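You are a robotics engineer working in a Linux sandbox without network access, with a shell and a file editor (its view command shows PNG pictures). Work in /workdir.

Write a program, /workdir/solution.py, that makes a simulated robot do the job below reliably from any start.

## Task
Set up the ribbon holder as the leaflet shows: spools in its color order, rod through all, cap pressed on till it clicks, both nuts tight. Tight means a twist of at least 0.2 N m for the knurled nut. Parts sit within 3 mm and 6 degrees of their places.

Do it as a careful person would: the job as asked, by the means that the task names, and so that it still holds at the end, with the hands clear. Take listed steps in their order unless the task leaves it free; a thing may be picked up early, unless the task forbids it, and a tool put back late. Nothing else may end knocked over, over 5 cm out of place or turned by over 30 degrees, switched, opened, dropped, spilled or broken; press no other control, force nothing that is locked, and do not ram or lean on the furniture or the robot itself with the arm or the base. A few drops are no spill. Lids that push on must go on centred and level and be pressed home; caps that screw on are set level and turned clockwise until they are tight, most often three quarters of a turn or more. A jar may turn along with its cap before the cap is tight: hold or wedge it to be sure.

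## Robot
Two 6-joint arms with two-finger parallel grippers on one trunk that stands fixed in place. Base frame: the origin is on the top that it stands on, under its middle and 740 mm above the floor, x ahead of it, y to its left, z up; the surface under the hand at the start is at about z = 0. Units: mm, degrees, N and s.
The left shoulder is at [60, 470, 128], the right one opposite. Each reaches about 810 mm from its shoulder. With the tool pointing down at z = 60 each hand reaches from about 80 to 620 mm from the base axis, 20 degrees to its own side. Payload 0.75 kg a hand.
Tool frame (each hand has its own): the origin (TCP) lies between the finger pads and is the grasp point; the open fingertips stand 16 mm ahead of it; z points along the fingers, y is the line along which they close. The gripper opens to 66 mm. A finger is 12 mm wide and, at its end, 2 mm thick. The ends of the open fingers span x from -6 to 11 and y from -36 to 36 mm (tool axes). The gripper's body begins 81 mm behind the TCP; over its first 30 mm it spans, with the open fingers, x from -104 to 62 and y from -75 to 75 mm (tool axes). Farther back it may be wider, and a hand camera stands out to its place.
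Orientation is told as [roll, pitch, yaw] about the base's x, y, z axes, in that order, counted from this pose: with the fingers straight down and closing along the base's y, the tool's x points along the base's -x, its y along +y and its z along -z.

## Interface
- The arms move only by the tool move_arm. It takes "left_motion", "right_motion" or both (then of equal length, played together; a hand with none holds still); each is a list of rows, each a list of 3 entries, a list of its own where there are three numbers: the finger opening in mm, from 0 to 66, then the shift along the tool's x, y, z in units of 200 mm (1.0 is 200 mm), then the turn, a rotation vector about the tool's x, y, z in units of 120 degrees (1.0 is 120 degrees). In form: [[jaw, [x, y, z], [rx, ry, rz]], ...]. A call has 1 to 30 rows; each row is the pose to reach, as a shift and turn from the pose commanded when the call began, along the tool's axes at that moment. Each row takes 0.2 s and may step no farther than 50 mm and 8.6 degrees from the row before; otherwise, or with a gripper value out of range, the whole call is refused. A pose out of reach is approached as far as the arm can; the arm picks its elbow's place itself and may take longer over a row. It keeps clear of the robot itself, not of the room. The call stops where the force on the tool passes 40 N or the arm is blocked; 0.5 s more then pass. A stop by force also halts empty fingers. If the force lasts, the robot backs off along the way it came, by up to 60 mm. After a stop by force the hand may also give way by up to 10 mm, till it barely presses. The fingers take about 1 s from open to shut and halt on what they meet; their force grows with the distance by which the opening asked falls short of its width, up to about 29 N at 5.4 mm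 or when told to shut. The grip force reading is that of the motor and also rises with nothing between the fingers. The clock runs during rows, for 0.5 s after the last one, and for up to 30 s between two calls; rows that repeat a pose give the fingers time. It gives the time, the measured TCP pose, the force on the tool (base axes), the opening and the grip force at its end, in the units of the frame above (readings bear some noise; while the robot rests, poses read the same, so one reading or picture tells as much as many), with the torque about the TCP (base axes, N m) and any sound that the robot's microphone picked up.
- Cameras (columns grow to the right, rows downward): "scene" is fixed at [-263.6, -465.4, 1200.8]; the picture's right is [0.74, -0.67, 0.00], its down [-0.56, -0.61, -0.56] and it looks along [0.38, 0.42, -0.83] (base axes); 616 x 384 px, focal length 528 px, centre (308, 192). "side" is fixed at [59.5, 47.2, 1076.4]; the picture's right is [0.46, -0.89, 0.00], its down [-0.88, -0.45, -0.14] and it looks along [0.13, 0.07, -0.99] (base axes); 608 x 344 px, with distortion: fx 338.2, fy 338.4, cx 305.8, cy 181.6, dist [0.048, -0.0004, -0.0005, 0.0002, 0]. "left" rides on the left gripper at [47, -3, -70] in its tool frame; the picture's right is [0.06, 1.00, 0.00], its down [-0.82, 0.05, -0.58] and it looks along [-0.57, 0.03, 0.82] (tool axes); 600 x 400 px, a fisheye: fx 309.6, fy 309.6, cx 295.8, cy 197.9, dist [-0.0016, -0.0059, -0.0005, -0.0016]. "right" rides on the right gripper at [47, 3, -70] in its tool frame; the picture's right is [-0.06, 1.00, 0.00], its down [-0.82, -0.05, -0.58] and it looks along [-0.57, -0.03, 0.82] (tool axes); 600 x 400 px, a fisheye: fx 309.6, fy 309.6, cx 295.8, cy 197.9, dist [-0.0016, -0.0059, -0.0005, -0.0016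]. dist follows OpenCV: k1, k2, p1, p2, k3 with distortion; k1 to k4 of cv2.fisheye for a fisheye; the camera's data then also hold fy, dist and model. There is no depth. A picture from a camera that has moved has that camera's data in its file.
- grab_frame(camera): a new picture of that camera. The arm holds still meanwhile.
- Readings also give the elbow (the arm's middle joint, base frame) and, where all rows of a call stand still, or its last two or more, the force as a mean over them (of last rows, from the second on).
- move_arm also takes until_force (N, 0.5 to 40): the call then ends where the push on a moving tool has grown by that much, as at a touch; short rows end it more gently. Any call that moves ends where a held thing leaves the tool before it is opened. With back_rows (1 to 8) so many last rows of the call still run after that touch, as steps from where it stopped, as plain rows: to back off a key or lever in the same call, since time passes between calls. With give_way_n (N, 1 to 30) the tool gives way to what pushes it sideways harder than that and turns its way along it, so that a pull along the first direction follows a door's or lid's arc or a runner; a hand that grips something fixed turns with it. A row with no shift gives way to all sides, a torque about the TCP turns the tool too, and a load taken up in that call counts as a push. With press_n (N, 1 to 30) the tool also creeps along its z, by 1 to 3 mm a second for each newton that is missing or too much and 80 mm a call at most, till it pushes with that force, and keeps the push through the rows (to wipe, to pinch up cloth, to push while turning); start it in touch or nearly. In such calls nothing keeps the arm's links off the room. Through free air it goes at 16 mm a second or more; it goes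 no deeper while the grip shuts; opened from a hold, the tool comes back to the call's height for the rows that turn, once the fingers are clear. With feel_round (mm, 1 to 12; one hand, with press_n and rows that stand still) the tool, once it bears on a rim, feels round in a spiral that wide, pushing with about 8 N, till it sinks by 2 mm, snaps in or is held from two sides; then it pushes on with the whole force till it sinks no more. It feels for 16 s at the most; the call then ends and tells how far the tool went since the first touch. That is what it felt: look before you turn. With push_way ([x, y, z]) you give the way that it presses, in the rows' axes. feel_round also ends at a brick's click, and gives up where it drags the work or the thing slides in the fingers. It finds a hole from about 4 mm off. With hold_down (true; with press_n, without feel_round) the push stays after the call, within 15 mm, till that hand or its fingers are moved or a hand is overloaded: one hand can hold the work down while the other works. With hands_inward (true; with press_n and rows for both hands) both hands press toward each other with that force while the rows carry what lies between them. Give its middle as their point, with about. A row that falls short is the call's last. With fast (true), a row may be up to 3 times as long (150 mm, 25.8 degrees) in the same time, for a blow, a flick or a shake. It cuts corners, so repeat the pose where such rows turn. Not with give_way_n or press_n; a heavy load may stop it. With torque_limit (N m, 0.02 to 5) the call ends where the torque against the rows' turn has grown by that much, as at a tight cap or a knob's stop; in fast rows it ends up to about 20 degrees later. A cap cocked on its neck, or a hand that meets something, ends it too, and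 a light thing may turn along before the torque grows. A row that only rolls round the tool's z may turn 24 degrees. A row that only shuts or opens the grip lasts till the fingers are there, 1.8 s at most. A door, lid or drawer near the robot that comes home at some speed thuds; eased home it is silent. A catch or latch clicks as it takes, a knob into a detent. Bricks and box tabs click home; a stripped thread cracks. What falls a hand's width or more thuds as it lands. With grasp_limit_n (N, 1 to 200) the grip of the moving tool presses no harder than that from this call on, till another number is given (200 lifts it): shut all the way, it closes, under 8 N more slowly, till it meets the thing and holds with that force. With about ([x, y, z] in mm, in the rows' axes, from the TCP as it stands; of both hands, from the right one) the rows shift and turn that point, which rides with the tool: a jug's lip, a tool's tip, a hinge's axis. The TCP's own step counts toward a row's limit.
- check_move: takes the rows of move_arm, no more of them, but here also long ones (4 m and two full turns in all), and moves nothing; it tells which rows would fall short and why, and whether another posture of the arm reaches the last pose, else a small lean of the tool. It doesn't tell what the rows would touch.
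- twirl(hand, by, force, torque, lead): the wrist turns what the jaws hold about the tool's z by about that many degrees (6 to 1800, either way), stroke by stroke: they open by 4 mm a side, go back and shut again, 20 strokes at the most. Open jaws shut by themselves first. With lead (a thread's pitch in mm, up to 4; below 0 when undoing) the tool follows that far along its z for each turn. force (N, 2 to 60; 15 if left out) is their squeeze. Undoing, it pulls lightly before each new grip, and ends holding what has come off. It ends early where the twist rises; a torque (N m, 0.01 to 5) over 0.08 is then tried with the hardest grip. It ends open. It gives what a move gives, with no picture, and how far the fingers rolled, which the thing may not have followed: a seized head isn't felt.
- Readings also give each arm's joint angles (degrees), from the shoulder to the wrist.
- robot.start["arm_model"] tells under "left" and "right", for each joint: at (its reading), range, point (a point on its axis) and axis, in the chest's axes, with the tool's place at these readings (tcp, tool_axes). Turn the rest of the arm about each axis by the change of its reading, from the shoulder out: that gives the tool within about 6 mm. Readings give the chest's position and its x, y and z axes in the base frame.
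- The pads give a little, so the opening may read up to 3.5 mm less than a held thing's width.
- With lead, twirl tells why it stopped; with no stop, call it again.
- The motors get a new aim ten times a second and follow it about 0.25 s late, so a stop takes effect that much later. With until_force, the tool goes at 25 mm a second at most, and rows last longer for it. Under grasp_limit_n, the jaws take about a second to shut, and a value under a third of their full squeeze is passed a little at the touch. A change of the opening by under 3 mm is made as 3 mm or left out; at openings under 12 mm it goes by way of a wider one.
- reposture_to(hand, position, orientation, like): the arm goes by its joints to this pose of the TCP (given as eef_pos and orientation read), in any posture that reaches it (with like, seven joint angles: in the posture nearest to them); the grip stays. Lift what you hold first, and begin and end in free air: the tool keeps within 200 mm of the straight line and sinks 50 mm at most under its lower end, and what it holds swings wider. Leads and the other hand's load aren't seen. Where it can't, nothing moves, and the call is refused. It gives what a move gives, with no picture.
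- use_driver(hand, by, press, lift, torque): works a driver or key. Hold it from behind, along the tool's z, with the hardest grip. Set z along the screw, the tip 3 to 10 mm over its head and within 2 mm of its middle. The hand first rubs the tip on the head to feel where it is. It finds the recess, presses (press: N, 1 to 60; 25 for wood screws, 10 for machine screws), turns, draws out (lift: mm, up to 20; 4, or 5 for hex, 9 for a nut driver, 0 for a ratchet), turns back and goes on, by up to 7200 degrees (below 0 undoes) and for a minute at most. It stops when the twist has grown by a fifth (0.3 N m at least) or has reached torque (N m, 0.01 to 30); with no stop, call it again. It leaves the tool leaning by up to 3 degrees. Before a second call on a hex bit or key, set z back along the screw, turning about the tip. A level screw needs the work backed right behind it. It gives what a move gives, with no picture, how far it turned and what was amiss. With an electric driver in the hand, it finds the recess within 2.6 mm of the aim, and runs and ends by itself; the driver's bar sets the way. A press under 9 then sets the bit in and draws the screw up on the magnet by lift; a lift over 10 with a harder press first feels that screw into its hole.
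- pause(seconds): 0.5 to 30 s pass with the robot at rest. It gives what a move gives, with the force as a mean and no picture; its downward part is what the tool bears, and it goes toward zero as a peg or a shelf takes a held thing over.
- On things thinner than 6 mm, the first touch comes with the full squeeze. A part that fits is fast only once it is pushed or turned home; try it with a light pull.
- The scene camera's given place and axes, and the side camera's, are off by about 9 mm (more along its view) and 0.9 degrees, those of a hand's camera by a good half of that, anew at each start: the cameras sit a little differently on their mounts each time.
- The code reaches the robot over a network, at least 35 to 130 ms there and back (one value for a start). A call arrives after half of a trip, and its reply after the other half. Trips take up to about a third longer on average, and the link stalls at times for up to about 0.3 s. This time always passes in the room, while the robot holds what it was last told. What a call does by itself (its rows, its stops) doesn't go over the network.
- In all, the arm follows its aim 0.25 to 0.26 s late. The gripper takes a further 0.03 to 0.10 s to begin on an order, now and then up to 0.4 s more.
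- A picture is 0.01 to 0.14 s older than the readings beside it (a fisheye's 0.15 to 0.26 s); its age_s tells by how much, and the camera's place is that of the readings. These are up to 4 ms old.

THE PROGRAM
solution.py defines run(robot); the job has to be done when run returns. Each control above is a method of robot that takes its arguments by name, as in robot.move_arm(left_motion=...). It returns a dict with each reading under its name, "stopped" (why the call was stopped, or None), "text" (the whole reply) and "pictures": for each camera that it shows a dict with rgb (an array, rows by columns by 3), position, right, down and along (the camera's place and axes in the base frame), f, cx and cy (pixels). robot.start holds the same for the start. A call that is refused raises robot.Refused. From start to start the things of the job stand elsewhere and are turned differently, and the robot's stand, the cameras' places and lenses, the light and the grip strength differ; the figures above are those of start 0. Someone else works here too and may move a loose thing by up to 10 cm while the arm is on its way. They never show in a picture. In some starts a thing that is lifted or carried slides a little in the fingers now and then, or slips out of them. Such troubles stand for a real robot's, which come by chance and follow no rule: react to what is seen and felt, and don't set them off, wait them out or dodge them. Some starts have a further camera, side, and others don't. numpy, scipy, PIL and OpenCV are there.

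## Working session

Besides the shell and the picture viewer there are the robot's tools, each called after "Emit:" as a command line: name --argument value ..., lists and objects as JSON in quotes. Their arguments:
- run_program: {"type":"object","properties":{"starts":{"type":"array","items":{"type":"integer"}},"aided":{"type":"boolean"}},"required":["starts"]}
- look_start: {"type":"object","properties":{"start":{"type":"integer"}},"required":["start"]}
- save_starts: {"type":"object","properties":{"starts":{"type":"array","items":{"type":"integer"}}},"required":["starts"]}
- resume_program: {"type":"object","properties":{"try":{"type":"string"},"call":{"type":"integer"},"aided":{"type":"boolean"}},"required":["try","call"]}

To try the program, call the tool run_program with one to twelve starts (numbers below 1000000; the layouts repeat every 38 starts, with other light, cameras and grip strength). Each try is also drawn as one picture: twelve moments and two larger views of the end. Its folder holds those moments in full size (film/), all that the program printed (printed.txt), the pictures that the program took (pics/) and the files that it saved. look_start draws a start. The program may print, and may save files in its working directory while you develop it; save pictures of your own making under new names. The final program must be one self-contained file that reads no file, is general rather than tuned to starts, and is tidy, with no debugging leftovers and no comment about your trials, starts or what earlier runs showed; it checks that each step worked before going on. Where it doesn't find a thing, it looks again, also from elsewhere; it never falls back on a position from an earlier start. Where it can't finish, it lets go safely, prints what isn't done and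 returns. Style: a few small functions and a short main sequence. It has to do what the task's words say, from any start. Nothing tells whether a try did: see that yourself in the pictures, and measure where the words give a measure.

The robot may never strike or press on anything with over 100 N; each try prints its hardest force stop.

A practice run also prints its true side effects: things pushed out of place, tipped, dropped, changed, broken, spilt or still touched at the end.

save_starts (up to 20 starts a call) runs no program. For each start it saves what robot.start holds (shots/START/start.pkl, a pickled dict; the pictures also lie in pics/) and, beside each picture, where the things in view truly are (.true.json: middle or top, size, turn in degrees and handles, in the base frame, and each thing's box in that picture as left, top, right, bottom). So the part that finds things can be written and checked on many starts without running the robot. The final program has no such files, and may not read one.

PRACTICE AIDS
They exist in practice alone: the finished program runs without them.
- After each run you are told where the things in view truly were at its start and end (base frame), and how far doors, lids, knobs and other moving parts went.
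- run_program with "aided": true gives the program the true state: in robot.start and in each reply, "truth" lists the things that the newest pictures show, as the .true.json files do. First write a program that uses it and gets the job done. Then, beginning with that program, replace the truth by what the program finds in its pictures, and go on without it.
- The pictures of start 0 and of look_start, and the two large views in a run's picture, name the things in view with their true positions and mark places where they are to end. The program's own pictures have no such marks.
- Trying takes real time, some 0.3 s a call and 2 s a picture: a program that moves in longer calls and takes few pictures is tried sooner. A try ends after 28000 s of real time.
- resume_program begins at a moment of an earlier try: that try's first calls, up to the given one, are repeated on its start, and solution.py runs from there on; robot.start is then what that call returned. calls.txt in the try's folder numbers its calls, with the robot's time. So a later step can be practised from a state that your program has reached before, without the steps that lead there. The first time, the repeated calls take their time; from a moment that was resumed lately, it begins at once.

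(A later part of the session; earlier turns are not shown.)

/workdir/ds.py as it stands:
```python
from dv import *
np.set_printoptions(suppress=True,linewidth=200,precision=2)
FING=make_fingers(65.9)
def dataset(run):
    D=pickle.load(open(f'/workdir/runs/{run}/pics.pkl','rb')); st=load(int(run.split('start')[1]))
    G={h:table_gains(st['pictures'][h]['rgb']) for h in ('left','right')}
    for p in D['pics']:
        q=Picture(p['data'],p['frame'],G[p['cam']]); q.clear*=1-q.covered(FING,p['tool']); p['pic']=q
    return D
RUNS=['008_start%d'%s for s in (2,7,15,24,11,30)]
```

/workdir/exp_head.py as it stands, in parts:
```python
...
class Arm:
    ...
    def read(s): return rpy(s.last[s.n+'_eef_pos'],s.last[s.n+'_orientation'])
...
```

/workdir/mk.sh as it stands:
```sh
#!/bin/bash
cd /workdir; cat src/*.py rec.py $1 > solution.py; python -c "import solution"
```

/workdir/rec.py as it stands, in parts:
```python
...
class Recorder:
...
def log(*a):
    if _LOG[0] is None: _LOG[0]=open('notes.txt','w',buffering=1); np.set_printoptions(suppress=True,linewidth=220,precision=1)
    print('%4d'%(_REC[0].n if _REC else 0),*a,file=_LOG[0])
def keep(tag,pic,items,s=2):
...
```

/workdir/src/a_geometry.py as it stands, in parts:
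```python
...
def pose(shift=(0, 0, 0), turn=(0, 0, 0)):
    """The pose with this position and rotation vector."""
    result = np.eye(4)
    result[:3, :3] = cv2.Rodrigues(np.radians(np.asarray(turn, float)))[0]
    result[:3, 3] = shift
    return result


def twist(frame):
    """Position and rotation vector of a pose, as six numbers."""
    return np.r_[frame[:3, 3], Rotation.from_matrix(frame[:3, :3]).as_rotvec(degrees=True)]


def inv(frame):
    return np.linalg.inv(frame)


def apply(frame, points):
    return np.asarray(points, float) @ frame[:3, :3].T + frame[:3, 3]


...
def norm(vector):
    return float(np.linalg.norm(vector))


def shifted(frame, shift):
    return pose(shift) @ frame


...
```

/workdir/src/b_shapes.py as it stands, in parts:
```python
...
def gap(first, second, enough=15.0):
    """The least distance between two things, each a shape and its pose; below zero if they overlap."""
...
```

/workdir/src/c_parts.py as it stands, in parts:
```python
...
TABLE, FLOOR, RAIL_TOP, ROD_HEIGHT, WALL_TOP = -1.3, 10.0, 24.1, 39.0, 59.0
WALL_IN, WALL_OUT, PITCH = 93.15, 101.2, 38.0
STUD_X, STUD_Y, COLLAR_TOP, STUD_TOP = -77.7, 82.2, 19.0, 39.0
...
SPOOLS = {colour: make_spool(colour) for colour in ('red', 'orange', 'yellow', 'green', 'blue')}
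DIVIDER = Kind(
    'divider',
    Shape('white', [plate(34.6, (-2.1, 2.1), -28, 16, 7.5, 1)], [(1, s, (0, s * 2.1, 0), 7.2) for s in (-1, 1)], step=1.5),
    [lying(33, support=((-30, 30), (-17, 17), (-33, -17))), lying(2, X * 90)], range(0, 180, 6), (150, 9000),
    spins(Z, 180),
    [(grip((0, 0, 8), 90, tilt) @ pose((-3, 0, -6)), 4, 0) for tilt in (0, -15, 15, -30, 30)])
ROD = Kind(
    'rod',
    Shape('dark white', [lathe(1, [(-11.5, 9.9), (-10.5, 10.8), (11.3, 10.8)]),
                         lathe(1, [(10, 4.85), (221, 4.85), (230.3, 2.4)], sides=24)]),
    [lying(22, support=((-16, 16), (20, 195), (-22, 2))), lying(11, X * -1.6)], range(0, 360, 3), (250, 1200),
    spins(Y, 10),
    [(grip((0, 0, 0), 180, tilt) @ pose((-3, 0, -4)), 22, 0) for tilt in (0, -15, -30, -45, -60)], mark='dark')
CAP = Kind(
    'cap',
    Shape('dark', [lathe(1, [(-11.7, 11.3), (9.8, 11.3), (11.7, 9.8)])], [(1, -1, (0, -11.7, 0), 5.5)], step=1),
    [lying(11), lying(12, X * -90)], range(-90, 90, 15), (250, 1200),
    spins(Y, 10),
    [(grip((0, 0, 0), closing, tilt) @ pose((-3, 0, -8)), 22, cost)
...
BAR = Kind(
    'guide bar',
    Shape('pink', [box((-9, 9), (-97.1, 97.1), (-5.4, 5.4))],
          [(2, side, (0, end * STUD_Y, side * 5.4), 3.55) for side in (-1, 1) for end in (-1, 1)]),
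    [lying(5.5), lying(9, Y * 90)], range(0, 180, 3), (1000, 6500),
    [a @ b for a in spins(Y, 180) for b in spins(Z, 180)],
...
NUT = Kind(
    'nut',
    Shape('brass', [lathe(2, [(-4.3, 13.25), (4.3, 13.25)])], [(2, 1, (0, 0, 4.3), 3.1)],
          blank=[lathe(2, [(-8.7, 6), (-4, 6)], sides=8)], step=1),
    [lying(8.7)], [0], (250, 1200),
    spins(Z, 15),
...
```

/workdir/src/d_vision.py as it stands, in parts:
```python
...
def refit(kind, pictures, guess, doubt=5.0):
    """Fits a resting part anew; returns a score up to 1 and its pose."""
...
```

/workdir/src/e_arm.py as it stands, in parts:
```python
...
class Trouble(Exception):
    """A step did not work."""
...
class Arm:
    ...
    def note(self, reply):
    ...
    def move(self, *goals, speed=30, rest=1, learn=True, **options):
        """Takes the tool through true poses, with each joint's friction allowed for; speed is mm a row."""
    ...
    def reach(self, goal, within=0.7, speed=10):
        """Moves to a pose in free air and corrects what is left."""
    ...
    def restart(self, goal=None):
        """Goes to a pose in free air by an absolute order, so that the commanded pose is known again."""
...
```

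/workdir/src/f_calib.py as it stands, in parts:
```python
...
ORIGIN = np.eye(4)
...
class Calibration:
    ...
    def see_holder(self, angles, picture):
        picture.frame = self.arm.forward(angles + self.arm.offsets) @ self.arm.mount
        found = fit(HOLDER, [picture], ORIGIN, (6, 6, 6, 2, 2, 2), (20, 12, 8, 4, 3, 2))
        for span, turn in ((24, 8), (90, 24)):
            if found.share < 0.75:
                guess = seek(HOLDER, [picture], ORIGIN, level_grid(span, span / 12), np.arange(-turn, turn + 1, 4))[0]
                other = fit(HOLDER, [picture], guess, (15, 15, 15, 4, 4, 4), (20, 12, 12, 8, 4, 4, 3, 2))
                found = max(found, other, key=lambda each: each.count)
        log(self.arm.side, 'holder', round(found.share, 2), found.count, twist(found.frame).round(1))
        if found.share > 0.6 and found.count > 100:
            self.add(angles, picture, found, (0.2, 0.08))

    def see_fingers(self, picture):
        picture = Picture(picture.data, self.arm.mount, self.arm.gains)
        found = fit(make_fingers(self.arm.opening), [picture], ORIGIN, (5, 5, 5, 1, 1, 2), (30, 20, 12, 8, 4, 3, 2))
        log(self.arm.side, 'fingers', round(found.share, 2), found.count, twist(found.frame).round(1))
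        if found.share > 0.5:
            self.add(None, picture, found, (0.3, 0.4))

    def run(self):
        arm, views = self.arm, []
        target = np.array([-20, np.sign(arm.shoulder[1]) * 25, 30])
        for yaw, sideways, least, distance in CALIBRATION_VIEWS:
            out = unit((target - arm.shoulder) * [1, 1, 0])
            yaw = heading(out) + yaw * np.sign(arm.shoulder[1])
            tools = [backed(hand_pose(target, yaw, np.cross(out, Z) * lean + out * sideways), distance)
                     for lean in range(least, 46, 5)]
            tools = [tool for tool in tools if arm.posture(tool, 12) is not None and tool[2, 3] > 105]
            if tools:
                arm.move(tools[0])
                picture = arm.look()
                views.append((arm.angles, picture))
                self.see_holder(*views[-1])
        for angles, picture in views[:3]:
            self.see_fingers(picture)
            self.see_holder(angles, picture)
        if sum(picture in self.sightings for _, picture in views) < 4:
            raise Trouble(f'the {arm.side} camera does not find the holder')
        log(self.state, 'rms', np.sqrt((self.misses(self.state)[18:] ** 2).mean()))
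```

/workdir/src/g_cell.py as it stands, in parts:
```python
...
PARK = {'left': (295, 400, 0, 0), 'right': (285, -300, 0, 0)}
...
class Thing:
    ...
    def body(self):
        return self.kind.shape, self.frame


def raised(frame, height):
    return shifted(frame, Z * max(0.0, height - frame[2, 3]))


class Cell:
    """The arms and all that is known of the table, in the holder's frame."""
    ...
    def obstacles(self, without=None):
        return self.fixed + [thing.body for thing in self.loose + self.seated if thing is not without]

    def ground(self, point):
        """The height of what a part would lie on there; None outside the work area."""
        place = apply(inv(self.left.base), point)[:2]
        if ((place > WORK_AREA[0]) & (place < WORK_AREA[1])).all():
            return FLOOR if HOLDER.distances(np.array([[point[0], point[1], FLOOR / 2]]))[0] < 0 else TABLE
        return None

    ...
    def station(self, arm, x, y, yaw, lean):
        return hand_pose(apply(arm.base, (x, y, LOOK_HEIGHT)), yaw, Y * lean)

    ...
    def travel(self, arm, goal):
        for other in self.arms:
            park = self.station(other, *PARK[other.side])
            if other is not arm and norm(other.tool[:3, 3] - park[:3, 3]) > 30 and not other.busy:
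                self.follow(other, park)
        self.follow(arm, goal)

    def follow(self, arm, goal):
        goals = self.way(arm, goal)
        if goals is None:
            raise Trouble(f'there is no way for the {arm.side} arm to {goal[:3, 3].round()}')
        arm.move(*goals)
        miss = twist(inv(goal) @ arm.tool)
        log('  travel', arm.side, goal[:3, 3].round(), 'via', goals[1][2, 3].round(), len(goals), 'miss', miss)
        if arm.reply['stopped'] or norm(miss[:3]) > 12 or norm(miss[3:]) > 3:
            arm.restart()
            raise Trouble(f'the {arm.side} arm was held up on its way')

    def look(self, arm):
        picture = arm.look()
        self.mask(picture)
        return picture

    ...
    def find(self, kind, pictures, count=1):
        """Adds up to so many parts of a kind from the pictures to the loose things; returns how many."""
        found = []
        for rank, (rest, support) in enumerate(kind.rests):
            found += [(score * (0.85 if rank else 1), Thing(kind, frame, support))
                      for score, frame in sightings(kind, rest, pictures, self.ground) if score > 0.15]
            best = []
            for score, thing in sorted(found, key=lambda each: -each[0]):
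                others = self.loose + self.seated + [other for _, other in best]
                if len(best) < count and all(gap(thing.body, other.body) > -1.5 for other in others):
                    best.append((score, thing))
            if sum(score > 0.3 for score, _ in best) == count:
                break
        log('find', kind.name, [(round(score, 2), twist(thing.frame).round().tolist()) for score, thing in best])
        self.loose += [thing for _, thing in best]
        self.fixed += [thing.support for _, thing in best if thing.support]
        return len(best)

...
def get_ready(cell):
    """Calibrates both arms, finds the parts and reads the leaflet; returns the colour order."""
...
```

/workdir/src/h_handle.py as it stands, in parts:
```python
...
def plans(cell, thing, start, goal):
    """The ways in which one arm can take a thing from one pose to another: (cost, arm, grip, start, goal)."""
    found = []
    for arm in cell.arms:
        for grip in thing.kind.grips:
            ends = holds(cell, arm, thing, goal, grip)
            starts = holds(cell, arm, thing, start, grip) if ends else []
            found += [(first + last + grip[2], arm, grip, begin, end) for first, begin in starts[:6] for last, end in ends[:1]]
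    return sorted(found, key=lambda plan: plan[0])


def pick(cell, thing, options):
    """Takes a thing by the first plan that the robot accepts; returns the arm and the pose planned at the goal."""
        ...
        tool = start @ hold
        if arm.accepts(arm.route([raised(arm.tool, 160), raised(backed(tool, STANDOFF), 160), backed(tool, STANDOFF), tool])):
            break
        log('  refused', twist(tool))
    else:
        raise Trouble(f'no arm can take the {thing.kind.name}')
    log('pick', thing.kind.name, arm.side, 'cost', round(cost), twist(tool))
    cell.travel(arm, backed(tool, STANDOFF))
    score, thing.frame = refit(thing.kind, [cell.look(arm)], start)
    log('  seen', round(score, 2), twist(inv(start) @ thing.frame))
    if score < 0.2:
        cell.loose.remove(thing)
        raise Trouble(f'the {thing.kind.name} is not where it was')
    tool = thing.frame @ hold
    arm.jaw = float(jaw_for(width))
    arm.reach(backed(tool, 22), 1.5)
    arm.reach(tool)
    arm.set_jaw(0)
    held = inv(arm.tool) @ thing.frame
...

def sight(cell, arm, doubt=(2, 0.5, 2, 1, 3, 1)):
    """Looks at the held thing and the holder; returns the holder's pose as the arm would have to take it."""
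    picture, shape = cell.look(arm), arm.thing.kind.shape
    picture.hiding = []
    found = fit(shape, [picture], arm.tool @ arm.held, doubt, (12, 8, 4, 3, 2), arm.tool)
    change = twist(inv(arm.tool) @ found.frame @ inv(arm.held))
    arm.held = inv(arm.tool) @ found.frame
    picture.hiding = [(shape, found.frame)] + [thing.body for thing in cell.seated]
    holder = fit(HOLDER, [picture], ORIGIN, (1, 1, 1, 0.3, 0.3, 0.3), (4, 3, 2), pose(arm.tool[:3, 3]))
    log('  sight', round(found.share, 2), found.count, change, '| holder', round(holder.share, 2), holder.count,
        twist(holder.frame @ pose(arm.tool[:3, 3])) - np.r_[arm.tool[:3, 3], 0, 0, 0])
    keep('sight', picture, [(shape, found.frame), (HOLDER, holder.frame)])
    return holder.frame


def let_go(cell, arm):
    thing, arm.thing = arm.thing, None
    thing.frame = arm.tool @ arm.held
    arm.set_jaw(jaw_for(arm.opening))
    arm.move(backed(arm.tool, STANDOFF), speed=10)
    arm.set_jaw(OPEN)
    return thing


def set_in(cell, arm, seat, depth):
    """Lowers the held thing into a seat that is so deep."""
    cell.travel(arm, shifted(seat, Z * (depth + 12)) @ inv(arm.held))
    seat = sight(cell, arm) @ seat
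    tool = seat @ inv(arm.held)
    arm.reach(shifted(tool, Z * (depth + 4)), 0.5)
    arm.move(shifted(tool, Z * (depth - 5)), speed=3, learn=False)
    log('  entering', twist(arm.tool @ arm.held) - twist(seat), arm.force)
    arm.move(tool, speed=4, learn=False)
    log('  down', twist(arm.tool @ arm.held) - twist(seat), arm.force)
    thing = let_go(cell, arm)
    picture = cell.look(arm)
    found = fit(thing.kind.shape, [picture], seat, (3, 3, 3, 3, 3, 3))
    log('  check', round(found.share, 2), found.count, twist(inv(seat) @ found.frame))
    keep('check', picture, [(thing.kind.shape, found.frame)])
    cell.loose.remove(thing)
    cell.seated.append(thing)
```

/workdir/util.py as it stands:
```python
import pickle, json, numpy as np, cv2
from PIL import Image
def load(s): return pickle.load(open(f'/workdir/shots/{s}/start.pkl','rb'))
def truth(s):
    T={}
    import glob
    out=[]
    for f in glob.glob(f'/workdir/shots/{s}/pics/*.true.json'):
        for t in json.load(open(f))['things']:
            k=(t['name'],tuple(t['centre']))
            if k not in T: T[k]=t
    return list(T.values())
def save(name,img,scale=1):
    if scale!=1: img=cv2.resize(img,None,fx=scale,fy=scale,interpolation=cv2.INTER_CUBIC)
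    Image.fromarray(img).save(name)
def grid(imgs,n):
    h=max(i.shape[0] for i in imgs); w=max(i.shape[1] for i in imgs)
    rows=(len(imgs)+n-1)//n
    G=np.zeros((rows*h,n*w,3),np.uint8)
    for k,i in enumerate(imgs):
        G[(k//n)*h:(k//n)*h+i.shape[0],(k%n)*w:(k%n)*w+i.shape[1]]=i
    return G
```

```bash
cd /workdir && for s in 0 30; do grep -v -e ' holder 0' -e fingers runs/010_start$s/notes.txt | cut -c1-200; done
```

```text
   4 left spot 0.8745704467353952 509 [ 4.2 -1.7 -2.4  0.7  0.1  1.1]
  28 [-0.7 -1.1 -1.5 -0.1  0.6 -0.1 -0.  -0.3  0.1  0.2 -0.5 -1.9 -0.2  5.3  0.3  0.1 -0.3 -0.9] rms 0.3314277837350527
  53 [-7.  -4.8 -0.9  0.  -0.1  0.3  0.  -0.4 -0.3  1.4 -3.1 -0.9  0.9 -2.6  6.5 -0.4  0.4 -0. ] rms 0.39886309227349237
  55   travel right [ -69. -414.  239.] via 239.0 3 miss [-0.5 -0.3 -9.  -1.4 -1.4  0.1]
  57   travel left [-152.  252.  239.] via 239.0 3 miss [ 1.   1.2 -4.1  0.4  0.6  0. ]
  61   travel left [-217.   82.  241.] via 241.0 3 miss [ 0.5  0.5 -1.8  0.5 -0.1 -0.4]
  65   travel left [-122.  111.  240.] via 240.0 3 miss [ 1.6  1.3  1.7 -0.5  0.3  0.3]
  69   travel left [ -2.  41. 238.] via 238.0 3 miss [-0.4  1.3  0.6  0.   0.2  0.5]
  73   travel left [108. 201. 237.] via 237.0 3 miss [-1.7 -0.6  8.  -0.4  0.8  0.2]
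  77   travel left [128. 371. 236.] via 236.0 3 miss [-1.7  0.7  0.6 -0.  -0.2 -0.1]
  81   travel left [ -2. 331. 238.] via 238.0 3 miss [ 1.6  0.2 -2.5 -0.2 -0.5 -0.1]
  85   travel left [-112.  301.  239.] via 239.0 3 miss [ 1.7 -1.  -3.3  0.3 -0.3 -0. ]
  89   travel left [-52. 291. 238.] via 238.0 3 miss [-0.8 -0.3 -0.7  0.1 -0.2  0.1]
  91   travel right [-224. -255.  240.] via 240.0 3 miss [-0.5 -5.2  0.1  0.1  0.1  0. ]
  95   travel right [-139. -244.  239.] via 239.0 3 miss [ 0.2  2.3 -0.8  0.2 -0.  -0. ]
  99   travel right [  -9. -204.  238.] via 238.0 3 miss [ 1.6 -1.2  1.8  0.3 -0.   0.1]
 103   travel right [  66. -304.  237.] via 237.0 3 miss [-1.3  4.2  2.9  0.3  0.4  0. ]
 107   travel right [  -9. -414.  238.] via 238.0 3 miss [ 5.4 -1.4 -1.7 -0.1  0.  -0.3]
 111   travel right [-129. -384.  239.] via 239.0 3 miss [-1.7 -1.5  0.6 -0.3 -0.4 -0.1]
 113 leaflet [160.2  21.7  -1.   -0.1  -0.9  -3. ] 0.48559670781893005 354
 113 order ['red', 'orange', 'yellow', 'green', 'blue'] [3.1 3.1 2.6 1.  1. ] [3.1 3.1 2.6 1.  1. ]
 113 find guide bar [(np.float64(0.9), [89.0, 23.0, 1.0, -0.0, -0.0, 174.0])]
 113 find nut [(np.float64(0.85), [-44.0, 351.0, 7.0, 0.0, -0.0, 2.0]), (np.float64(0.85), [-44.0, 350.0, 7.0, 0.0, -0.0, 2.0])]
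 113 find red spool [(np.float64(0.71), [-178.0, -247.0, 31.0, 0.0, 0.0, 20.0])]
 113 find orange spool [(np.float64(0.33), [-235.0, -90.0, 30.0, 0.0, 0.0, 19.0])]
 113 find yellow spool [(np.float64(0.29), [-157.0, -298.0, 31.0, -0.0, 0.0, 16.0])]
 113 find green spool [(np.float64(0.2), [-216.0, -143.0, 30.0, -0.0, -0.0, 18.0])]
 113 find blue spool [(np.float64(0.69), [-196.0, -196.0, 31.0, -0.0, -0.0, 20.0])]
 113 find rod [(np.float64(0.25), [52.0, -378.0, 23.0, 0.0, 0.0, 23.0])]
 113 find cap [(np.float64(0.64), [-38.0, 244.0, 10.0, -0.0, 0.0, 16.0])]
 113 find divider [(np.float64(0.76), [-141.0, 169.0, 32.0, -0.0, 0.0, 29.0]), (np.float64(0.75), [-141.0, 169.0, 32.0, -0.0, -0.0, 29.0]), (np.float64(0.67), [-174.0, 228.0, 34.0, 0.0, -0.0, 29.0]), 
 113 time 136.028662443161
 114 pick divider left cost 9 [-138.3  170.4   45.6   44.5 -174.4    0. ]
 116   travel right [ -69. -414.  239.] via 239.0 3 miss [-4.3  1.6 -2.  -0.6 -0.6  0.3]
 118   travel left [-138.  170.   91.] via 91.0 3 miss [-1.6  0.4  2.7  0.1 -0.1  0.2]
 120   seen 0.91 [0.5 0.3 0.4 0.  0.  0.1]
 121   reach 1 [-0.4  0.  -1.6 -0.3 -0.1 -0.2]
 124   reach 3 [-0.  -0.1 -0.1 -0.1 -0.2 -0.1]
 125   closed 1.9 [0.2 0.3 0.3 0.1 0.2 0. ] [-2.5  4.2 -0.3]
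 128   travel left [  3. -57.  78.] via 90.0 3 miss [ 1.5  1.8  2.1 -0.7  0.3 -0.2]
 135   reach 5 [ 0.9  0.8  1.7 -0.2  0.2  0. ]
 136   entering [-0.3  0.7  8.7  0.  -0.  -0.1] [ 1.  -1.9  3.5]
 137   down [ 0.5 -0.  -0.4  0.1  0.  -0.1] [ 1.  -1.2  8.1]
 142   check 0.99 87 [ 0.7 -0.5  0.1  0.1 -0.1 -0.1]
 142 time 180.67283654212952
 143 pick divider left cost 7 [-138.4  170.3   45.7  -44.5  174.4   -0. ]
 145   travel left [-138.  170.   91.] via 91.0 3 miss [ 0.9 -2.  -4.3  1.2 -0.4  0.2]
 147   seen 0.0 [-0.1  0.8 -0.  -0.  -0.   1.3]
 147 Traceback (most recent call last):
  File "solution.py", line 1194, in run
    arm,goal=pick(cell,thing,plans(cell,thing,thing.frame,seat))
             ~~~~^^^^^^^^^^^^^^^^^^^^^^^^^^^^^^^^^^^^^^^^^^^^^^^
  File "solution.py", line 1100, in pick
    raise Trouble(f'the {thing.kind.name} is not where it was')
<run_path>.Trouble: the divider is not where it was

   4 left spot 0.9106239460370995 540 [  2.5 -10.3   9.6  -0.2  -2.3  -3.2]
  28 [ 7.7 -7.1 -1.9 -0.2  0.4  0.1 -0.  -0.2 -0.1  1.3  2.1  3.  -2.3  0.6  7.9  0.1 -0.3 -0.1] rms 0.3367724658607187
  53 [-6.4 -5.7  0.1 -0.1 -0.5 -0.2 -0.   0.1 -0.1  0.9 -0.2 -4.  -1.   1.1  0.6  0.1 -0.   0.1] rms 0.3394672796288097
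  55   travel right [ -62. -411.  240.] via 240.0 3 miss [-0.1  0.4 -8.3 -1.1 -1.2 -0. ]
  57   travel left [-144.  254.  238.] via 238.0 3 miss [ 1.6 -1.1 -6.1  0.6  0.8  0.3]
  61   travel left [-208.   83.  239.] via 239.0 3 miss [ 0.1  0.8 -0.3 -0.1 -0.1 -0.3]
  65   travel left [-113.  114.  239.] via 239.0 3 miss [-1.1  0.1  2.3 -0.4  0.2  0.1]
  69   travel left [  7.  44. 238.] via 238.0 3 miss [ 0.1 -1.6  1.8 -0.1  0.2  0.2]
  73   travel left [116. 204. 237.] via 237.0 3 miss [ 0.4  1.4  4.2 -0.3  1.  -0.1]
  77   travel left [136. 374. 236.] via 236.0 3 miss [ 0.3 -2.8 -1.5  0.1 -0.3 -0.3]
  81   travel left [  6. 334. 237.] via 237.0 3 miss [-0.6  1.3 -2.  -0.2 -0.4  0.1]
  85   travel left [-104.  304.  238.] via 238.0 3 miss [ 1.4 -0.9 -0.1  0.2 -0.5 -0.2]
  89   travel left [-44. 294. 238.] via 238.0 3 miss [ 0.3  0.4  0.1  0.2 -0.2  0.1]
  91   travel right [-217. -251.  239.] via 239.0 3 miss [ 0.7  0.7 -4.7 -0.8 -0.3 -0.2]
  95   travel right [-132. -241.  239.] via 239.0 3 miss [ 0.5 -1.  -0.7  0.1  0.1 -0.2]
  99   travel right [  -2. -201.  239.] via 239.0 3 miss [-0.4  0.6  1.7  0.  -0.2 -0. ]
 103   travel right [  73. -301.  240.] via 240.0 3 miss [-1.2  0.9  5.1  0.5  0.8 -0.3]
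 107   travel right [  -2. -411.  240.] via 240.0 3 miss [ 4.9 -1.3 -1.1 -0.4 -0.  -0.1]
 111   travel right [-122. -381.  240.] via 240.0 3 miss [ 0.  -1.4 -0.9  0.1 -0.2 -0.1]
 113 leaflet [ 161.8 -149.2    0.2   -0.1   -1.4    0.1] 0.7626527050610821 437
 113 order ['red', 'orange', 'yellow', 'green', 'blue'] [2. 2. 2. 3. 3.] [2. 2. 2. 3. 3.]
 113 find guide bar [(np.float64(0.78), [3.0, -246.0, 5.0, -0.0, 0.0, 10.0])]
 113 find nut [(np.float64(0.6), [-118.0, -8.0, 8.0, -0.0, -0.0, 0.0]), (np.float64(0.6), [-118.0, -8.0, 8.0, -0.0, -0.0, 0.0])]
 113 find red spool [(np.float64(0.6), [-127.0, -261.0, 31.0, -0.0, -0.0, 21.0])]
 113 find orange spool [(np.float64(0.33), [-186.0, -107.0, 32.0, -0.0, -0.0, 23.0])]
 113 find yellow spool [(np.float64(0.51), [-107.0, -313.0, 31.0, 0.0, 0.0, 22.0])]
 113 find green spool [(np.float64(0.31), [-166.0, -158.0, 32.0, -0.0, 0.0, 23.0])]
 113 find blue spool [(np.float64(0.9), [-147.0, -210.0, 31.0, -0.0, -0.0, 21.0])]
 113 find rod [(np.float64(0.55), [125.0, -354.0, 20.0, -0.0, -0.0, 3.0])]
 113 find cap [(np.float64(0.69), [-54.0, 144.0, 10.0, 0.0, -0.0, -30.0])]
 113 find divider [(np.float64(0.6), [-40.0, 296.0, 32.0, -0.0, 0.0, 161.0]), (np.float64(0.6), [-40.0, 296.0, 32.0, -0.0, 0.0, 161.0]), (np.float64(0.59), [-63.0, 232.0, 34.0, 0.0, -0.0, 161.0]), (np
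 113 time 127.95717024803162
 114 pick divider left cost 4 [ -60.1  230.8   47.7  -29.7 -177.5   -0.2]
 116   travel right [ -62. -411.  240.] via 240.0 3 miss [-2.4  1.3 -2.8 -0.1 -0.6  0. ]
 118   travel left [-60. 231.  93.] via 93.0 3 miss [-1.6  2.2 -0.5  0.   0.  -0.1]
 120   seen 0.71 [ 0.2  0.2 -0.1 -0.  -0.   0.3]
 121   reach 1 [ 0.5 -0.6 -0.8  0.   0.2  0.4]
 123   reach 2 [-0.5 -0.2 -0.3  0.1  0.1 -0.2]
 124   closed 2.8 [ 1.   0.3  0.6 -0.1 -0.   0.2] [-3.3  2.3  0.7]
 127   travel left [  4. -57.  79.] via 120.0 3 miss [-1.7 -4.2  0.5  0.2 -0.2  0. ]
 134   reach 5 [ 0.9  1.4 -1.3 -0.   0.   0. ]
 135   entering [-0.5  1.3 10.3  0.1 -0.  -0. ] [ 0.3 -0.4  3.3]
 136   down [-0.6  1.   2.3  0.1 -0.  -0.1] [-1.   1.8  6.5]
 141   check 1.0 86 [-0.7 -0.4  1.6  0.3  0.4 -0.2]
 141 time 164.34994983673096
 142 pick divider left cost 5 [-37.3 294.5  46.3  29.3 177.6  -0.1]
 144   travel left [-37. 295.  91.] via 91.0 3 miss [ 0.   0.1 -2.7 -0.1 -0.9 -0.1]
 146   seen 0.76 [-0.7  0.3 -0.1 -0.  -0.   0.1]
 147   reach 1 [-0.   0.6 -1.   0.1 -0.3 -0. ]
 149   reach 2 [-0.1 -0.4  0.1  0.   0.  -0.1]
 150   closed 2.8 [ 0.5  0.8  0.2 -0.2  0.3  0.1] [ 6.7 -2.  -1. ]
 153   travel left [  4. -19.  78.] via 120.0 3 miss [-1.6 -2.  -3.1  0.2 -0.1  0.1]
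 160   reach 5 [ 0.6  0.6 -0.3 -0.3  0.2 -0.2]
 161   entering [ 0.5 -0.3  9.2 -0.1 -0.1  0.1] [ 0.7 -2.5  2.4]
 162   down [ 0.7 -1.   0.7 -0.4 -0.1 -0. ] [ 0.2 -1.7  6.3]
 167   check 1.0 46 [ 1.4  0.3  0.5 -0.6  0.1 -0.2]
 167 time 195.35261917114258
 168 pick divider left cost 5 [-37.3 294.6  46.4  29.3 177.6  -0. ]
 170   travel left [-37. 295.  91.] via 91.0 3 miss [-0.6  0.6 -4.  -0.  -1.3  0.1]
 172   seen 0.0 [-0.   0.1 -0.  -0.   0.  -0. ]
 172 Traceback (most recent call last):
  File "solution.py", line 1194, in run
    arm,goal=pick(cell,thing,plans(cell,thing,thing.frame,seat))
             ~~~~^^^^^^^^^^^^^^^^^^^^^^^^^^^^^^^^^^^^^^^^^^^^^^^
  File "solution.py", line 1100, in pick
    raise Trouble(f'the {thing.kind.name} is not where it was')
<run_path>.Trouble: the divider is not where it was
```

```bash
cd /workdir && grep -h sight runs/010_start*/notes.txt | cut -c1-200; cat > show.py <<'EOF'
import sys,glob
from util import *
from PIL import Image
fs=[]
for a in sys.argv[3:]: fs+=sorted(glob.glob('/workdir/runs/'+a))
ims=[np.array(Image.open(f).convert('RGB')) for f in fs]
for im,f in zip(ims,fs): cv2.putText(im,f[14:],(10,30),0,1,(255,255,0),2)
save('/workdir/v/a.png',grid(ims,int(sys.argv[1])),float(sys.argv[2]))
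EOF
python show.py 2 0.75 '010_start0/k*.jpg' '010_start30/k01[56]*.jpg'
```

```text
 130   sight 1.0 33 [-0.2 -0.   0.4  0.1  0.2  0.1] | holder 0.92 324 [-0.3  0.2 -0.2  0.1 -0.   0.1]
 129   sight 1.0 15 [-0.1  0.1 -0.1 -0.  -0.3  0.1] | holder 0.88 381 [-0.5  0.4  0.1 -0.  -0.2  0.1]
 155   sight 0.96 27 [ 0.4  0.   0.4 -0.2 -0.5  0.2] | holder 0.92 433 [-0.6  0.2 -0.1  0.  -0.1  0.1]
```

View /workdir/v/a.png

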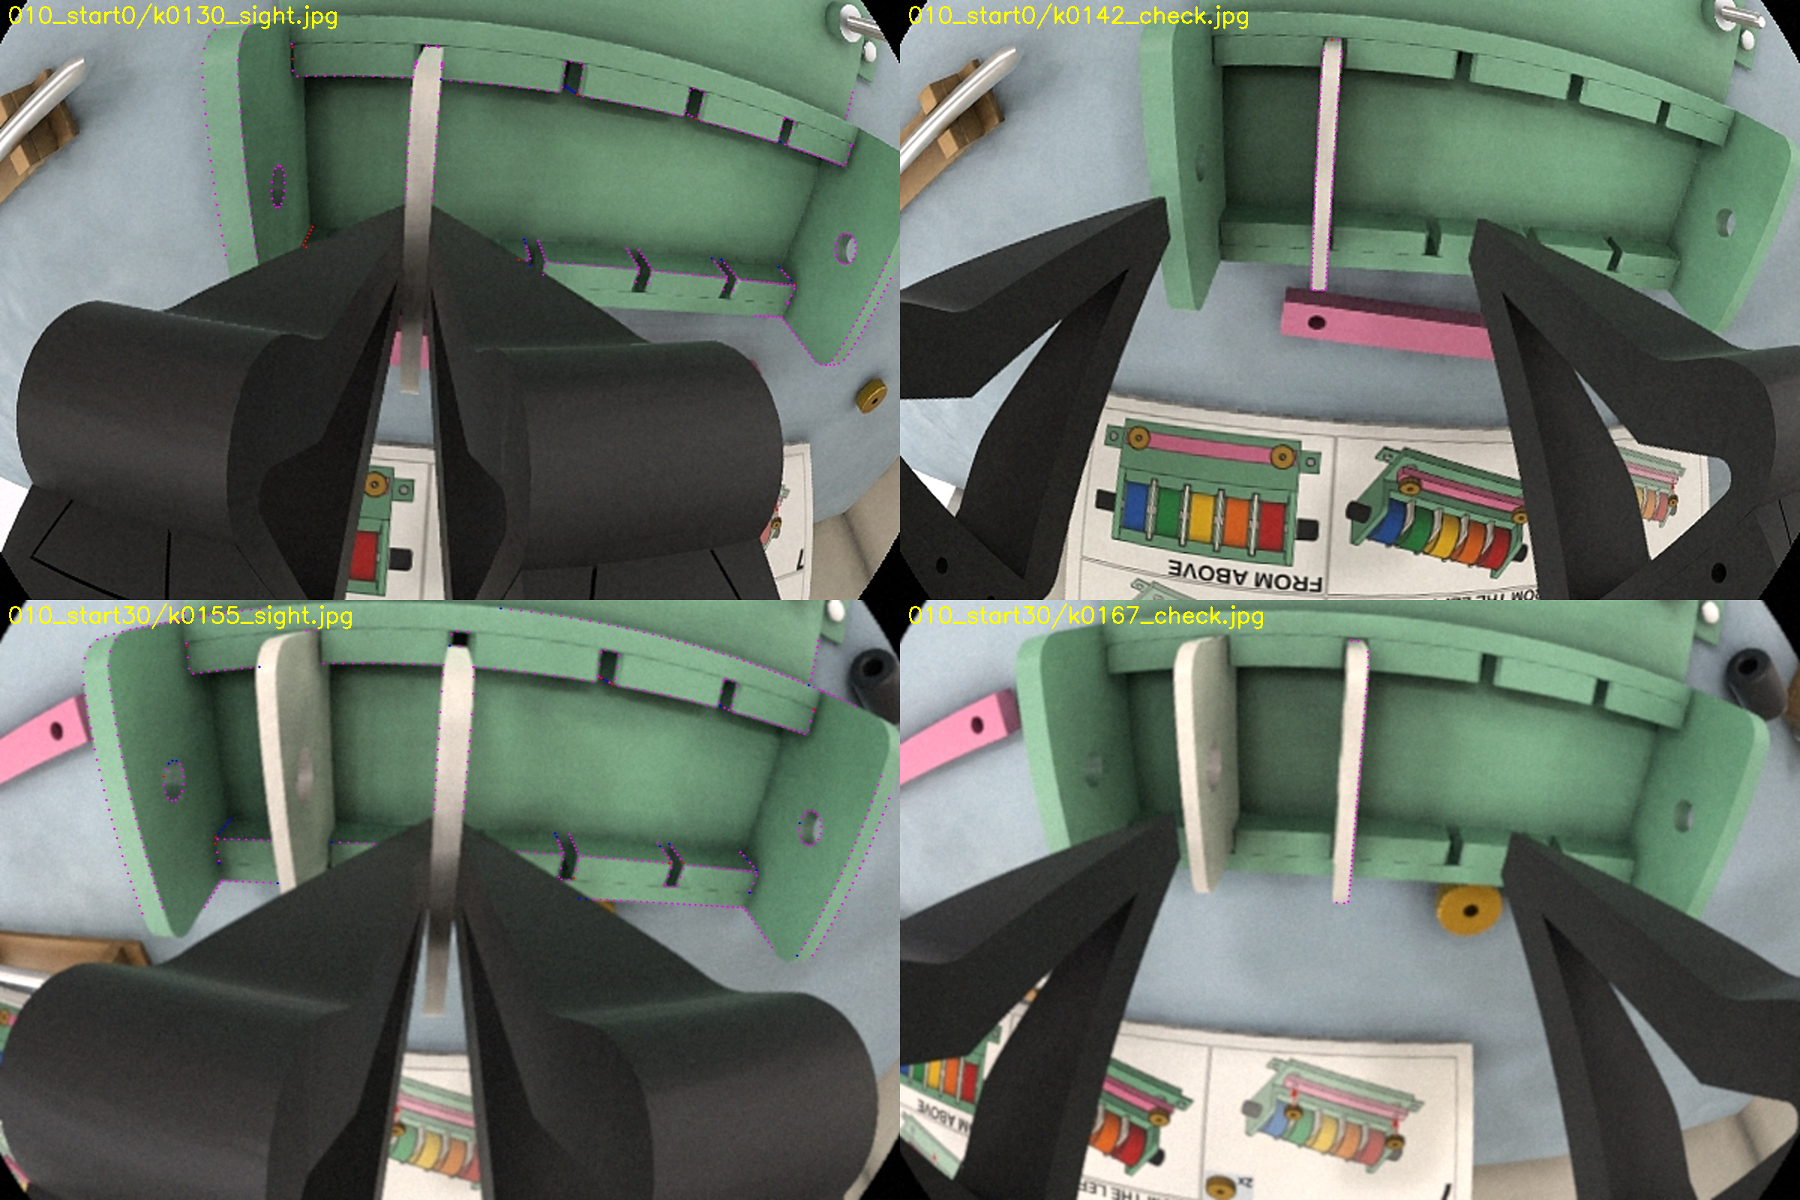

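```bash
cd /workdir && python - <<'EOF'
s=open('src/g_cell.py').read()
s=s.replace("all(gap(thing.body, other.body) > -1.5 for other in others)","all(thing.apart(other) for other in others)")
s=s.replace('''        return self.kind.shape, self.frame

''','''        return self.kind.shape, self.frame

    def apart(self, other):
        return norm(self.frame[:2, 3] - other.frame[:2, 3]) > 15 and gap(self.body, other.body) > -1.5

''',1)
s=s.replace("[(round(score, 2), twist(thing.frame).round().tolist()) for","[(round(float(score), 2), twist(thing.frame)[[0, 1, 2, 5]].round().astype(int).tolist()) for")
s=s.replace("        log('  travel', arm.side, goal[:3, 3].round(), 'via', goals[1][2, 3].round(), len(goals), 'miss', miss)\n","")
s=s.replace("            arm.restart()\n","            log('MISS', goal[:3, 3], miss)\n            arm.restart()\n")
s=s.replace("norm(miss[:3]) > 12 or","norm(miss[:3]) > 16 or")
open('src/g_cell.py','w').write(s)
s=open('src/f_calib.py').read()
s=s.replace("        log(self.arm.side, 'holder', round(found.share, 2), found.count, twist(found.frame).round(1))\n","").replace("        log(self.arm.side, 'fingers', round(found.share, 2), found.count, twist(found.frame).round(1))\n","")
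s=s.replace("log(self.state, 'rms',","log(len(self.sightings), self.state, 'rms',")
open('src/f_calib.py','w').write(s)
s=open('src/h_handle.py').read()
s=s.replace('''    for arm in cell.arms:
        for grip in thing.kind.grips:
''','''    for arm in cell.arms:
        near = not arm.busy and all(norm((frame[:3, 3] - arm.shoulder)[:2]) < 740 for frame in (start, goal))
        for grip in thing.kind.grips if near else ():
''')
s=s.replace('''def let_go(''','''def spots(cell, thing):
    """Poses in which a thing could lie on the table between the arms, the roomiest and handiest first."""
    rated = []
    for rest, support in thing.kind.rests:
        for x, y, yaw in np.mgrid[140:421:20, -120:121:30, 0:180:45].reshape(3, -1).T if support is None else ():
            frame = pose(apply(cell.left.base, (x, y, 0)) * [1, 1, 0] + Z * TABLE, Z * yaw) @ rest
            room = min(gap((thing.kind.shape, frame), other, 35) for other in cell.obstacles(thing))
            if room > 8 and cell.ground(frame[:3, 3]) == TABLE:
                rated.append((np.hypot(x - 240, 2 * y) / 10 + yaw / 45 - room, frame))
        if rated:
            break
    return [frame for _, frame in sorted(rated, key=lambda each: each[0])]


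def lay_down(cell, arm, frame):
    tool = frame @ inv(arm.held)
    cell.travel(arm, shifted(tool, Z * 25))
    arm.reach(shifted(tool, Z * 6), 1.5)
    arm.move(shifted(tool, -Z), speed=3, learn=False)
    log('  laid', twist(arm.tool @ arm.held) - twist(frame), arm.force)
    let_go(cell, arm)


def fetch(cell, thing, seat):
    """Gets a thing into a hand that can seat it, by way of the table if need be."""
    options = plans(cell, thing, thing.frame, seat)
    if not options or options[0][0] > 90:
        for spot in spots(cell, thing)[:12]:
            second = plans(cell, thing, spot, seat)
            first = second and plans(cell, thing, thing.frame, spot)
            if first:
                lay_down(cell, *pick(cell, thing, first))
                options = plans(cell, thing, thing.frame, seat)
                break
    return pick(cell, thing, options)


def let_go(''')
s=s.replace('''    log('  seen', round(score, 2), twist(inv(start) @ thing.frame))
''','''    log('  seen', round(score, 2), twist(thing.frame)[:3] - twist(start)[:3], twist(thing.frame @ inv(start))[3:])
    keep('seen', picture, [thing.body])
''').replace("    score, thing.frame = refit(thing.kind, [cell.look(arm)], start)\n","    picture = cell.look(arm)\n    score, thing.frame = refit(thing.kind, [picture], start)\n")
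s=s.replace("twist(arm.tool @ arm.held) - twist(seat)","miss_of(arm, seat)").replace("twist(arm.tool @ arm.held) - twist(frame)","miss_of(arm, frame)")
s=s.replace('''def sight(''','''def miss_of(arm, frame):
    """How far the held thing is from a pose: shift and turn, along the holder's axes."""
    now = arm.tool @ arm.held
    return np.r_[now[:3, 3] - frame[:3, 3], twist(now @ inv(frame))[3:]]


def sight(''')
open('src/h_handle.py','w').write(s)
s=open('src/c_parts.py').read()
s=s.replace("[(grip((0, 0, 0), 180, tilt) @ pose((-3, 0, -4)), 22, 0) for tilt in (0, -15, -30, -45, -60)]","[(grip((0, 0, 0), 180, tilt) @ pose((-3, 0, -7)), 22, cost) for tilt, cost in ((15, 35), (25, 0), (35, 0), (45, 0), (55, 0))]")
open('src/c_parts.py','w').write(s)
EOF
cat > t29.py <<'EOF'
from ds import *
for k in (ROD,CAP,BAR,SPOOLS['red']):
    for g in k.grips[:3]: print(k.name,'x',g[0][:3,0],'z',g[0][:3,2],'p',g[0][:3,3])
EOF
sed -i 's/make_fingers(65.9)/make_fingers(66)/' ds.py; python t29.py
```

```text
rod x [-0.   -0.97  0.26] z [-0.   -0.26 -0.97] p [0.   4.71 5.99]
rod x [-0.   -0.91  0.42] z [-0.   -0.42 -0.91] p [0.   5.68 5.08]
rod x [-0.   -0.82  0.57] z [-0.   -0.57 -0.82] p [0.   6.47 4.01]
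cap x [-0. -1.  0.] z [ 0.  0. -1.] p [0. 3. 8.]
cap x [-0.   -0.94 -0.34] z [ 0.    0.34 -0.94] p [0.   0.08 8.54]
cap x [-0.   -0.94  0.34] z [-0.   -0.34 -0.94] p [0.   5.56 6.49]
guide bar x [-0. -1.  0.] z [ 0.  0. -1.] p [ 0.  20.  13.5]
guide bar x [-0.   -0.97 -0.26] z [ 0.    0.26 -0.97] p [-0.   15.37 14.77]
guide bar x [-0.   -0.97  0.26] z [-0.   -0.26 -0.97] p [ 0.   24.63 14.77]
red spool x [-0.  1.  0.] z [ 0.  0. -1.] p [ 0. -3.  8.]
red spool x [-0.    0.71 -0.71] z [ 0.   -0.71 -0.71] p [-0.    3.54  7.78]
red spool x [-0.    0.71  0.71] z [-0.    0.71 -0.71] p [ 0.   -7.78  3.54]
```

```bash
cd /workdir && sed -i 's/((15, 35), (25, 0), (35, 0), (45, 0), (55, 0))/((-15, 35), (-25, 0), (-35, 0), (-45, 0), (-55, 0))/' src/c_parts.py && cat > src/i_steps.py <<'EOF'


# ---------------------------------------------------------------- the steps

ROD_SEAT = pose((0, -WALL_OUT - 11.4, ROD_HEIGHT))
CAP_SEAT = pose((0, WALL_OUT + 12, ROD_HEIGHT))
BAR_SEAT = pose((STUD_X, 0, COLLAR_TOP + 5.4))
ROD_LENGTH = 230.3


def thread_rod(cell, arm, seat):
    def tool_at(tip):
        """The tool's pose with the rod's tip at that y and its head a little high while there is room for that."""
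        point = apply(seat, Y * ROD_LENGTH)
        line = pose(point + Y * (tip - point[1]), X * -np.interp(tip, (-WALL_OUT, -40), (1.2, 0)))
        return holder @ line @ shifted(seat, -point) @ inv(arm.held)

    holder = ORIGIN
    cell.travel(arm, shifted(tool_at(-WALL_OUT - 20), Z * 8))
    for _ in range(2):
        holder = sight(cell, arm, (1, 0.5, 1, 1, 4, 1.5))
        arm.reach(tool_at(-WALL_OUT - 10))
        log('  tip', apply(inv(holder) @ arm.tool @ arm.held, Y * ROD_LENGTH))
    for tip in (-85, -45, 0, 45, 85, 105, 117.7):
        arm.move(tool_at(tip), speed=5)
        log('  tip', tip, apply(inv(holder) @ arm.tool @ arm.held, Y * ROD_LENGTH), 'head', (arm.tool @ arm.held)[:3, 3], arm.force)
        if apply(inv(holder) @ arm.tool @ arm.held, Y * ROD_LENGTH)[1] < tip - 8:
            keep('stuck', cell.look(arm), [(ROD.shape, arm.tool @ arm.held)])
            raise Trouble('the rod is stuck')
    keep('in', cell.look(arm), [(ROD.shape, arm.tool @ arm.held)])
    arm.thing.frame = seat
    cell.loose.remove(arm.thing)
    cell.seated.append(arm.thing)
    arm.busy = True


def press_cap(cell, arm, seat):
    cell.travel(arm, shifted(seat, Y * 30) @ inv(arm.held))
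    holder = sight(cell, arm)
    tool = holder @ seat @ inv(arm.held)
    arm.reach(shifted(tool, Y * 21))
    for y in (12, 6, 0, -3, -6, -9, -12):
        arm.move(shifted(tool, Y * y), speed=2, learn=False)
        log('  cap', y, miss_of(arm, holder @ seat), arm.force, 'right', cell.right.tool[:3, 3], repr(arm.reply['text'][-200:]) if y == -12 else '')
    keep('cap', cell.look(arm), [(CAP.shape, arm.tool @ arm.held)])
    arm.move(tool, speed=3, learn=False)
    thing = let_go(cell, arm)
    keep('cap', cell.look(arm), [(CAP.shape, seat)])
    cell.loose.remove(thing)
    cell.seated.append(thing)
    cell.right.busy = False
    let_go(cell, cell.right)


def screw_nut(cell, arm, seat):
    top = shifted(seat, Z * (STUD_TOP + 8.7 - seat[2, 3]))
    cell.travel(arm, shifted(top, Z * 12) @ inv(arm.held))
    holder = sight(cell, arm)
    tool = holder @ top @ inv(arm.held)
    arm.reach(shifted(tool, Z * 4), 0.5)
    for z in (0, -3, -6, -9):
        arm.move(shifted(tool, Z * z), speed=2, learn=False)
        log('  nut', z, miss_of(arm, holder @ top), arm.force)
    keep('nut', cell.look(arm), [(NUT.shape, arm.tool @ arm.held)])
    for _ in range(3):
        arm.note(arm.robot.twirl(hand=arm.side, by=720, force=20, torque=0.3, lead=1.0))
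        log('  twirl', miss_of(arm, holder @ top), arm.opening, repr(arm.reply['text'][:400]), arm.reply['stopped'])
        keep('nut', cell.look(arm), [(NUT.shape, seat)])
    arm.command = arm.angles + arm.bias
    thing = let_go(cell, arm)
    cell.loose.remove(thing)
    cell.seated.append(thing)
EOF
cat > exp6.py <<'EOF'
def run(robot):
    robot=Recorder(robot); cell=Cell(robot)
    def step(kind,seat,how,*a):
        thing=min([t for t in cell.loose if t.kind is kind],key=lambda t:norm(t.frame[:3,3]))
        arm,goal=fetch(cell,thing,seat); how(cell,arm,goal,*a); log('time',round(time.time()-_T0))
    try:
        order=get_ready(cell); log('time',time.time()-_T0)
        for y in (-57,-19,19,57): step(DIVIDER,pose((0,y,38)),set_in,RAIL_TOP-FLOOR)
        for c,y in zip(order,(76,38,0,-38,-76)): step(SPOOLS[c],pose((0,y,38.2)),set_in,50)
        step(ROD,ROD_SEAT,thread_rod)
        step(CAP,CAP_SEAT,press_cap)
        step(BAR,BAR_SEAT,set_in,20)
        for y in (-STUD_Y,STUD_Y): step(NUT,pose((STUD_X,y,38.5)),screw_nut)
        cell.travel(cell.left,cell.station(cell.left,*PARK['left']))
    except Exception: log(traceback.format_exc())
EOF
./mk.sh exp6.py
```

```text
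(no output)
```

Emit:
run_program --starts '[0,2]'

```text
start 0: the program ran to its end; ended at 256 s after 211 calls; force stops 0; side effects: none; picture: runs/011_start0/film.png
truly, at the start (base frame, mm): spool divider middle [158.0, 368.0, 27.0], turned -61.0 degrees; spool divider middle [174.0, 338.0, 27.0], turned -61.0 degrees; spool divider middle [191.0, 308.0, 27.0], turned -61.0 degrees; spool divider middle [207.0, 279.0, 27.0], turned -61.0 degrees; small ribbon spool middle [168.0, -135.0, 33.0], turned -160.0 degrees; small ribbon spool middle [112.0, 20.0, 33.0], turned -160.0 degrees; small ribbon spool middle [187.0, -186.0, 33.0], turned -160.0 degrees; small ribbon spool middle [131.0, -31.0, 33.0], turned -160.0 degrees; small ribbon spool middle [149.0, -83.0, 33.0], turned -160.0 degrees; spool rod middle [355.0, -167.0, 22.0], turned -158.0 degrees; guide bar middle [436.0, 134.0, 6.0], turned -96.0 degrees; rod cap middle [309.0, 354.0, 11.0], turned -156.0 degrees; knurled nut middle [468.0, 377.0, 7.0], turned 56.0 degrees; knurled nut middle [303.0, 461.0, 7.0], turned 140.0 degrees; divider block middle [183.0, 323.0, 8.0], turned -61.0 degrees; spool cradle middle [148.0, -83.0, 7.0], turned -70.0 degrees
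truly, at the end (base frame, mm): spool divider middle [157.0, 370.0, 27.0], turned -61.0 degrees; spool divider middle [347.0, 129.0, 34.0], turned -90.0 degrees; spool divider middle [348.0, 91.0, 34.0], turned -90.0 degrees; spool divider middle [347.0, 53.0, 34.0], turned -90.0 degrees; small ribbon spool middle [168.0, -135.0, 33.0], turned -160.0 degrees; small ribbon spool middle [112.0, 20.0, 33.0], turned -160.0 degrees; small ribbon spool middle [187.0, -186.0, 33.0], turned -160.0 degrees; small ribbon spool middle [131.0, -31.0, 33.0], turned -160.0 degrees; small ribbon spool middle [149.0, -83.0, 33.0], turned -160.0 degrees; spool rod middle [355.0, -167.0, 22.0], turned -158.0 degrees; guide bar middle [436.0, 134.0, 6.0], turned -96.0 degrees; rod cap middle [309.0, 354.0, 11.0], turned -156.0 degrees; knurled nut middle [468.0, 377.0, 7.0], turned 56.0 degrees; knurled nut middle [303.0, 461.0, 7.0], turned 140.0 degrees; leaflet middle [601.0, 127.0, 133.0], turned -93.0 degrees; divider block middle [181.0, 326.0, 8.0], turned -62.0 degrees

start 2: the program ran to its end; ended at 346 s after 257 calls; force stops 1, the hardest at 44 N; side effects: none; picture: runs/011_start2/film.png
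truly, at the start (base frame, mm): spool divider middle [223.0, 330.0, 27.0], turned -98.0 degrees; spool divider middle [218.0, 296.0, 27.0], turned -98.0 degrees; spool divider middle [213.0, 262.0, 27.0], turned -98.0 degrees; spool divider middle [208.0, 229.0, 27.0], turned -98.0 degrees; small ribbon spool middle [162.0, -263.0, 33.0], turned -171.0 degrees; small ribbon spool middle [137.0, -100.0, 33.0], turned -171.0 degrees; small ribbon spool middle [171.0, -317.0, 33.0], turned -171.0 degrees; small ribbon spool middle [145.0, -154.0, 33.0], turned -171.0 degrees; small ribbon spool middle [154.0, -209.0, 33.0], turned -171.0 degrees; spool rod middle [382.0, -214.0, 22.0], turned 175.0 degrees; guide bar middle [420.0, 71.0, 6.0], turned 78.0 degrees; rod cap middle [447.0, 261.0, 11.0], turned -171.0 degrees; knurled nut middle [474.0, 390.0, 7.0], turned -97.0 degrees; knurled nut middle [288.0, 389.0, 7.0], turned -45.0 degrees; rod rest middle [383.0, -216.0, 12.0], turned -95.0 degrees; leaflet middle [593.0, 44.0, 133.0], turned -95.0 degrees
truly, at the end (base frame, mm): spool divider middle [349.0, 142.0, 32.0], turned -97.0 degrees; spool divider middle [350.0, 157.0, 28.0], turned -83.0 degrees; spool divider middle [349.0, 111.0, 28.0], turned -88.0 degrees; spool divider middle [349.0, 53.0, 34.0], turned -90.0 degrees; small ribbon spool middle [179.0, 6.0, 28.0], turned -180.0 degrees; small ribbon spool middle [137.0, -100.0, 33.0], turned -171.0 degrees; small ribbon spool middle [171.0, -317.0, 33.0], turned -171.0 degrees; small ribbon spool middle [145.0, -154.0, 33.0], turned -171.0 degrees; small ribbon spool middle [154.0, -209.0, 33.0], turned -171.0 degrees; spool rod middle [382.0, -214.0, 22.0], turned 175.0 degrees; guide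 bar middle [420.0, 71.0, 6.0], turned 78.0 degrees; rod cap middle [447.0, 261.0, 11.0], turned -171.0 degrees; knurled nut middle [474.0, 390.0, 7.0], turned -97.0 degrees; knurled nut middle [288.0, 389.0, 7.0], turned -45.0 degrees; spool cradle middle [152.0, -209.0, 7.0], turned -81.0 degrees; divider block middle [215.0, 280.0, 8.0], turned -98.0 degrees
```

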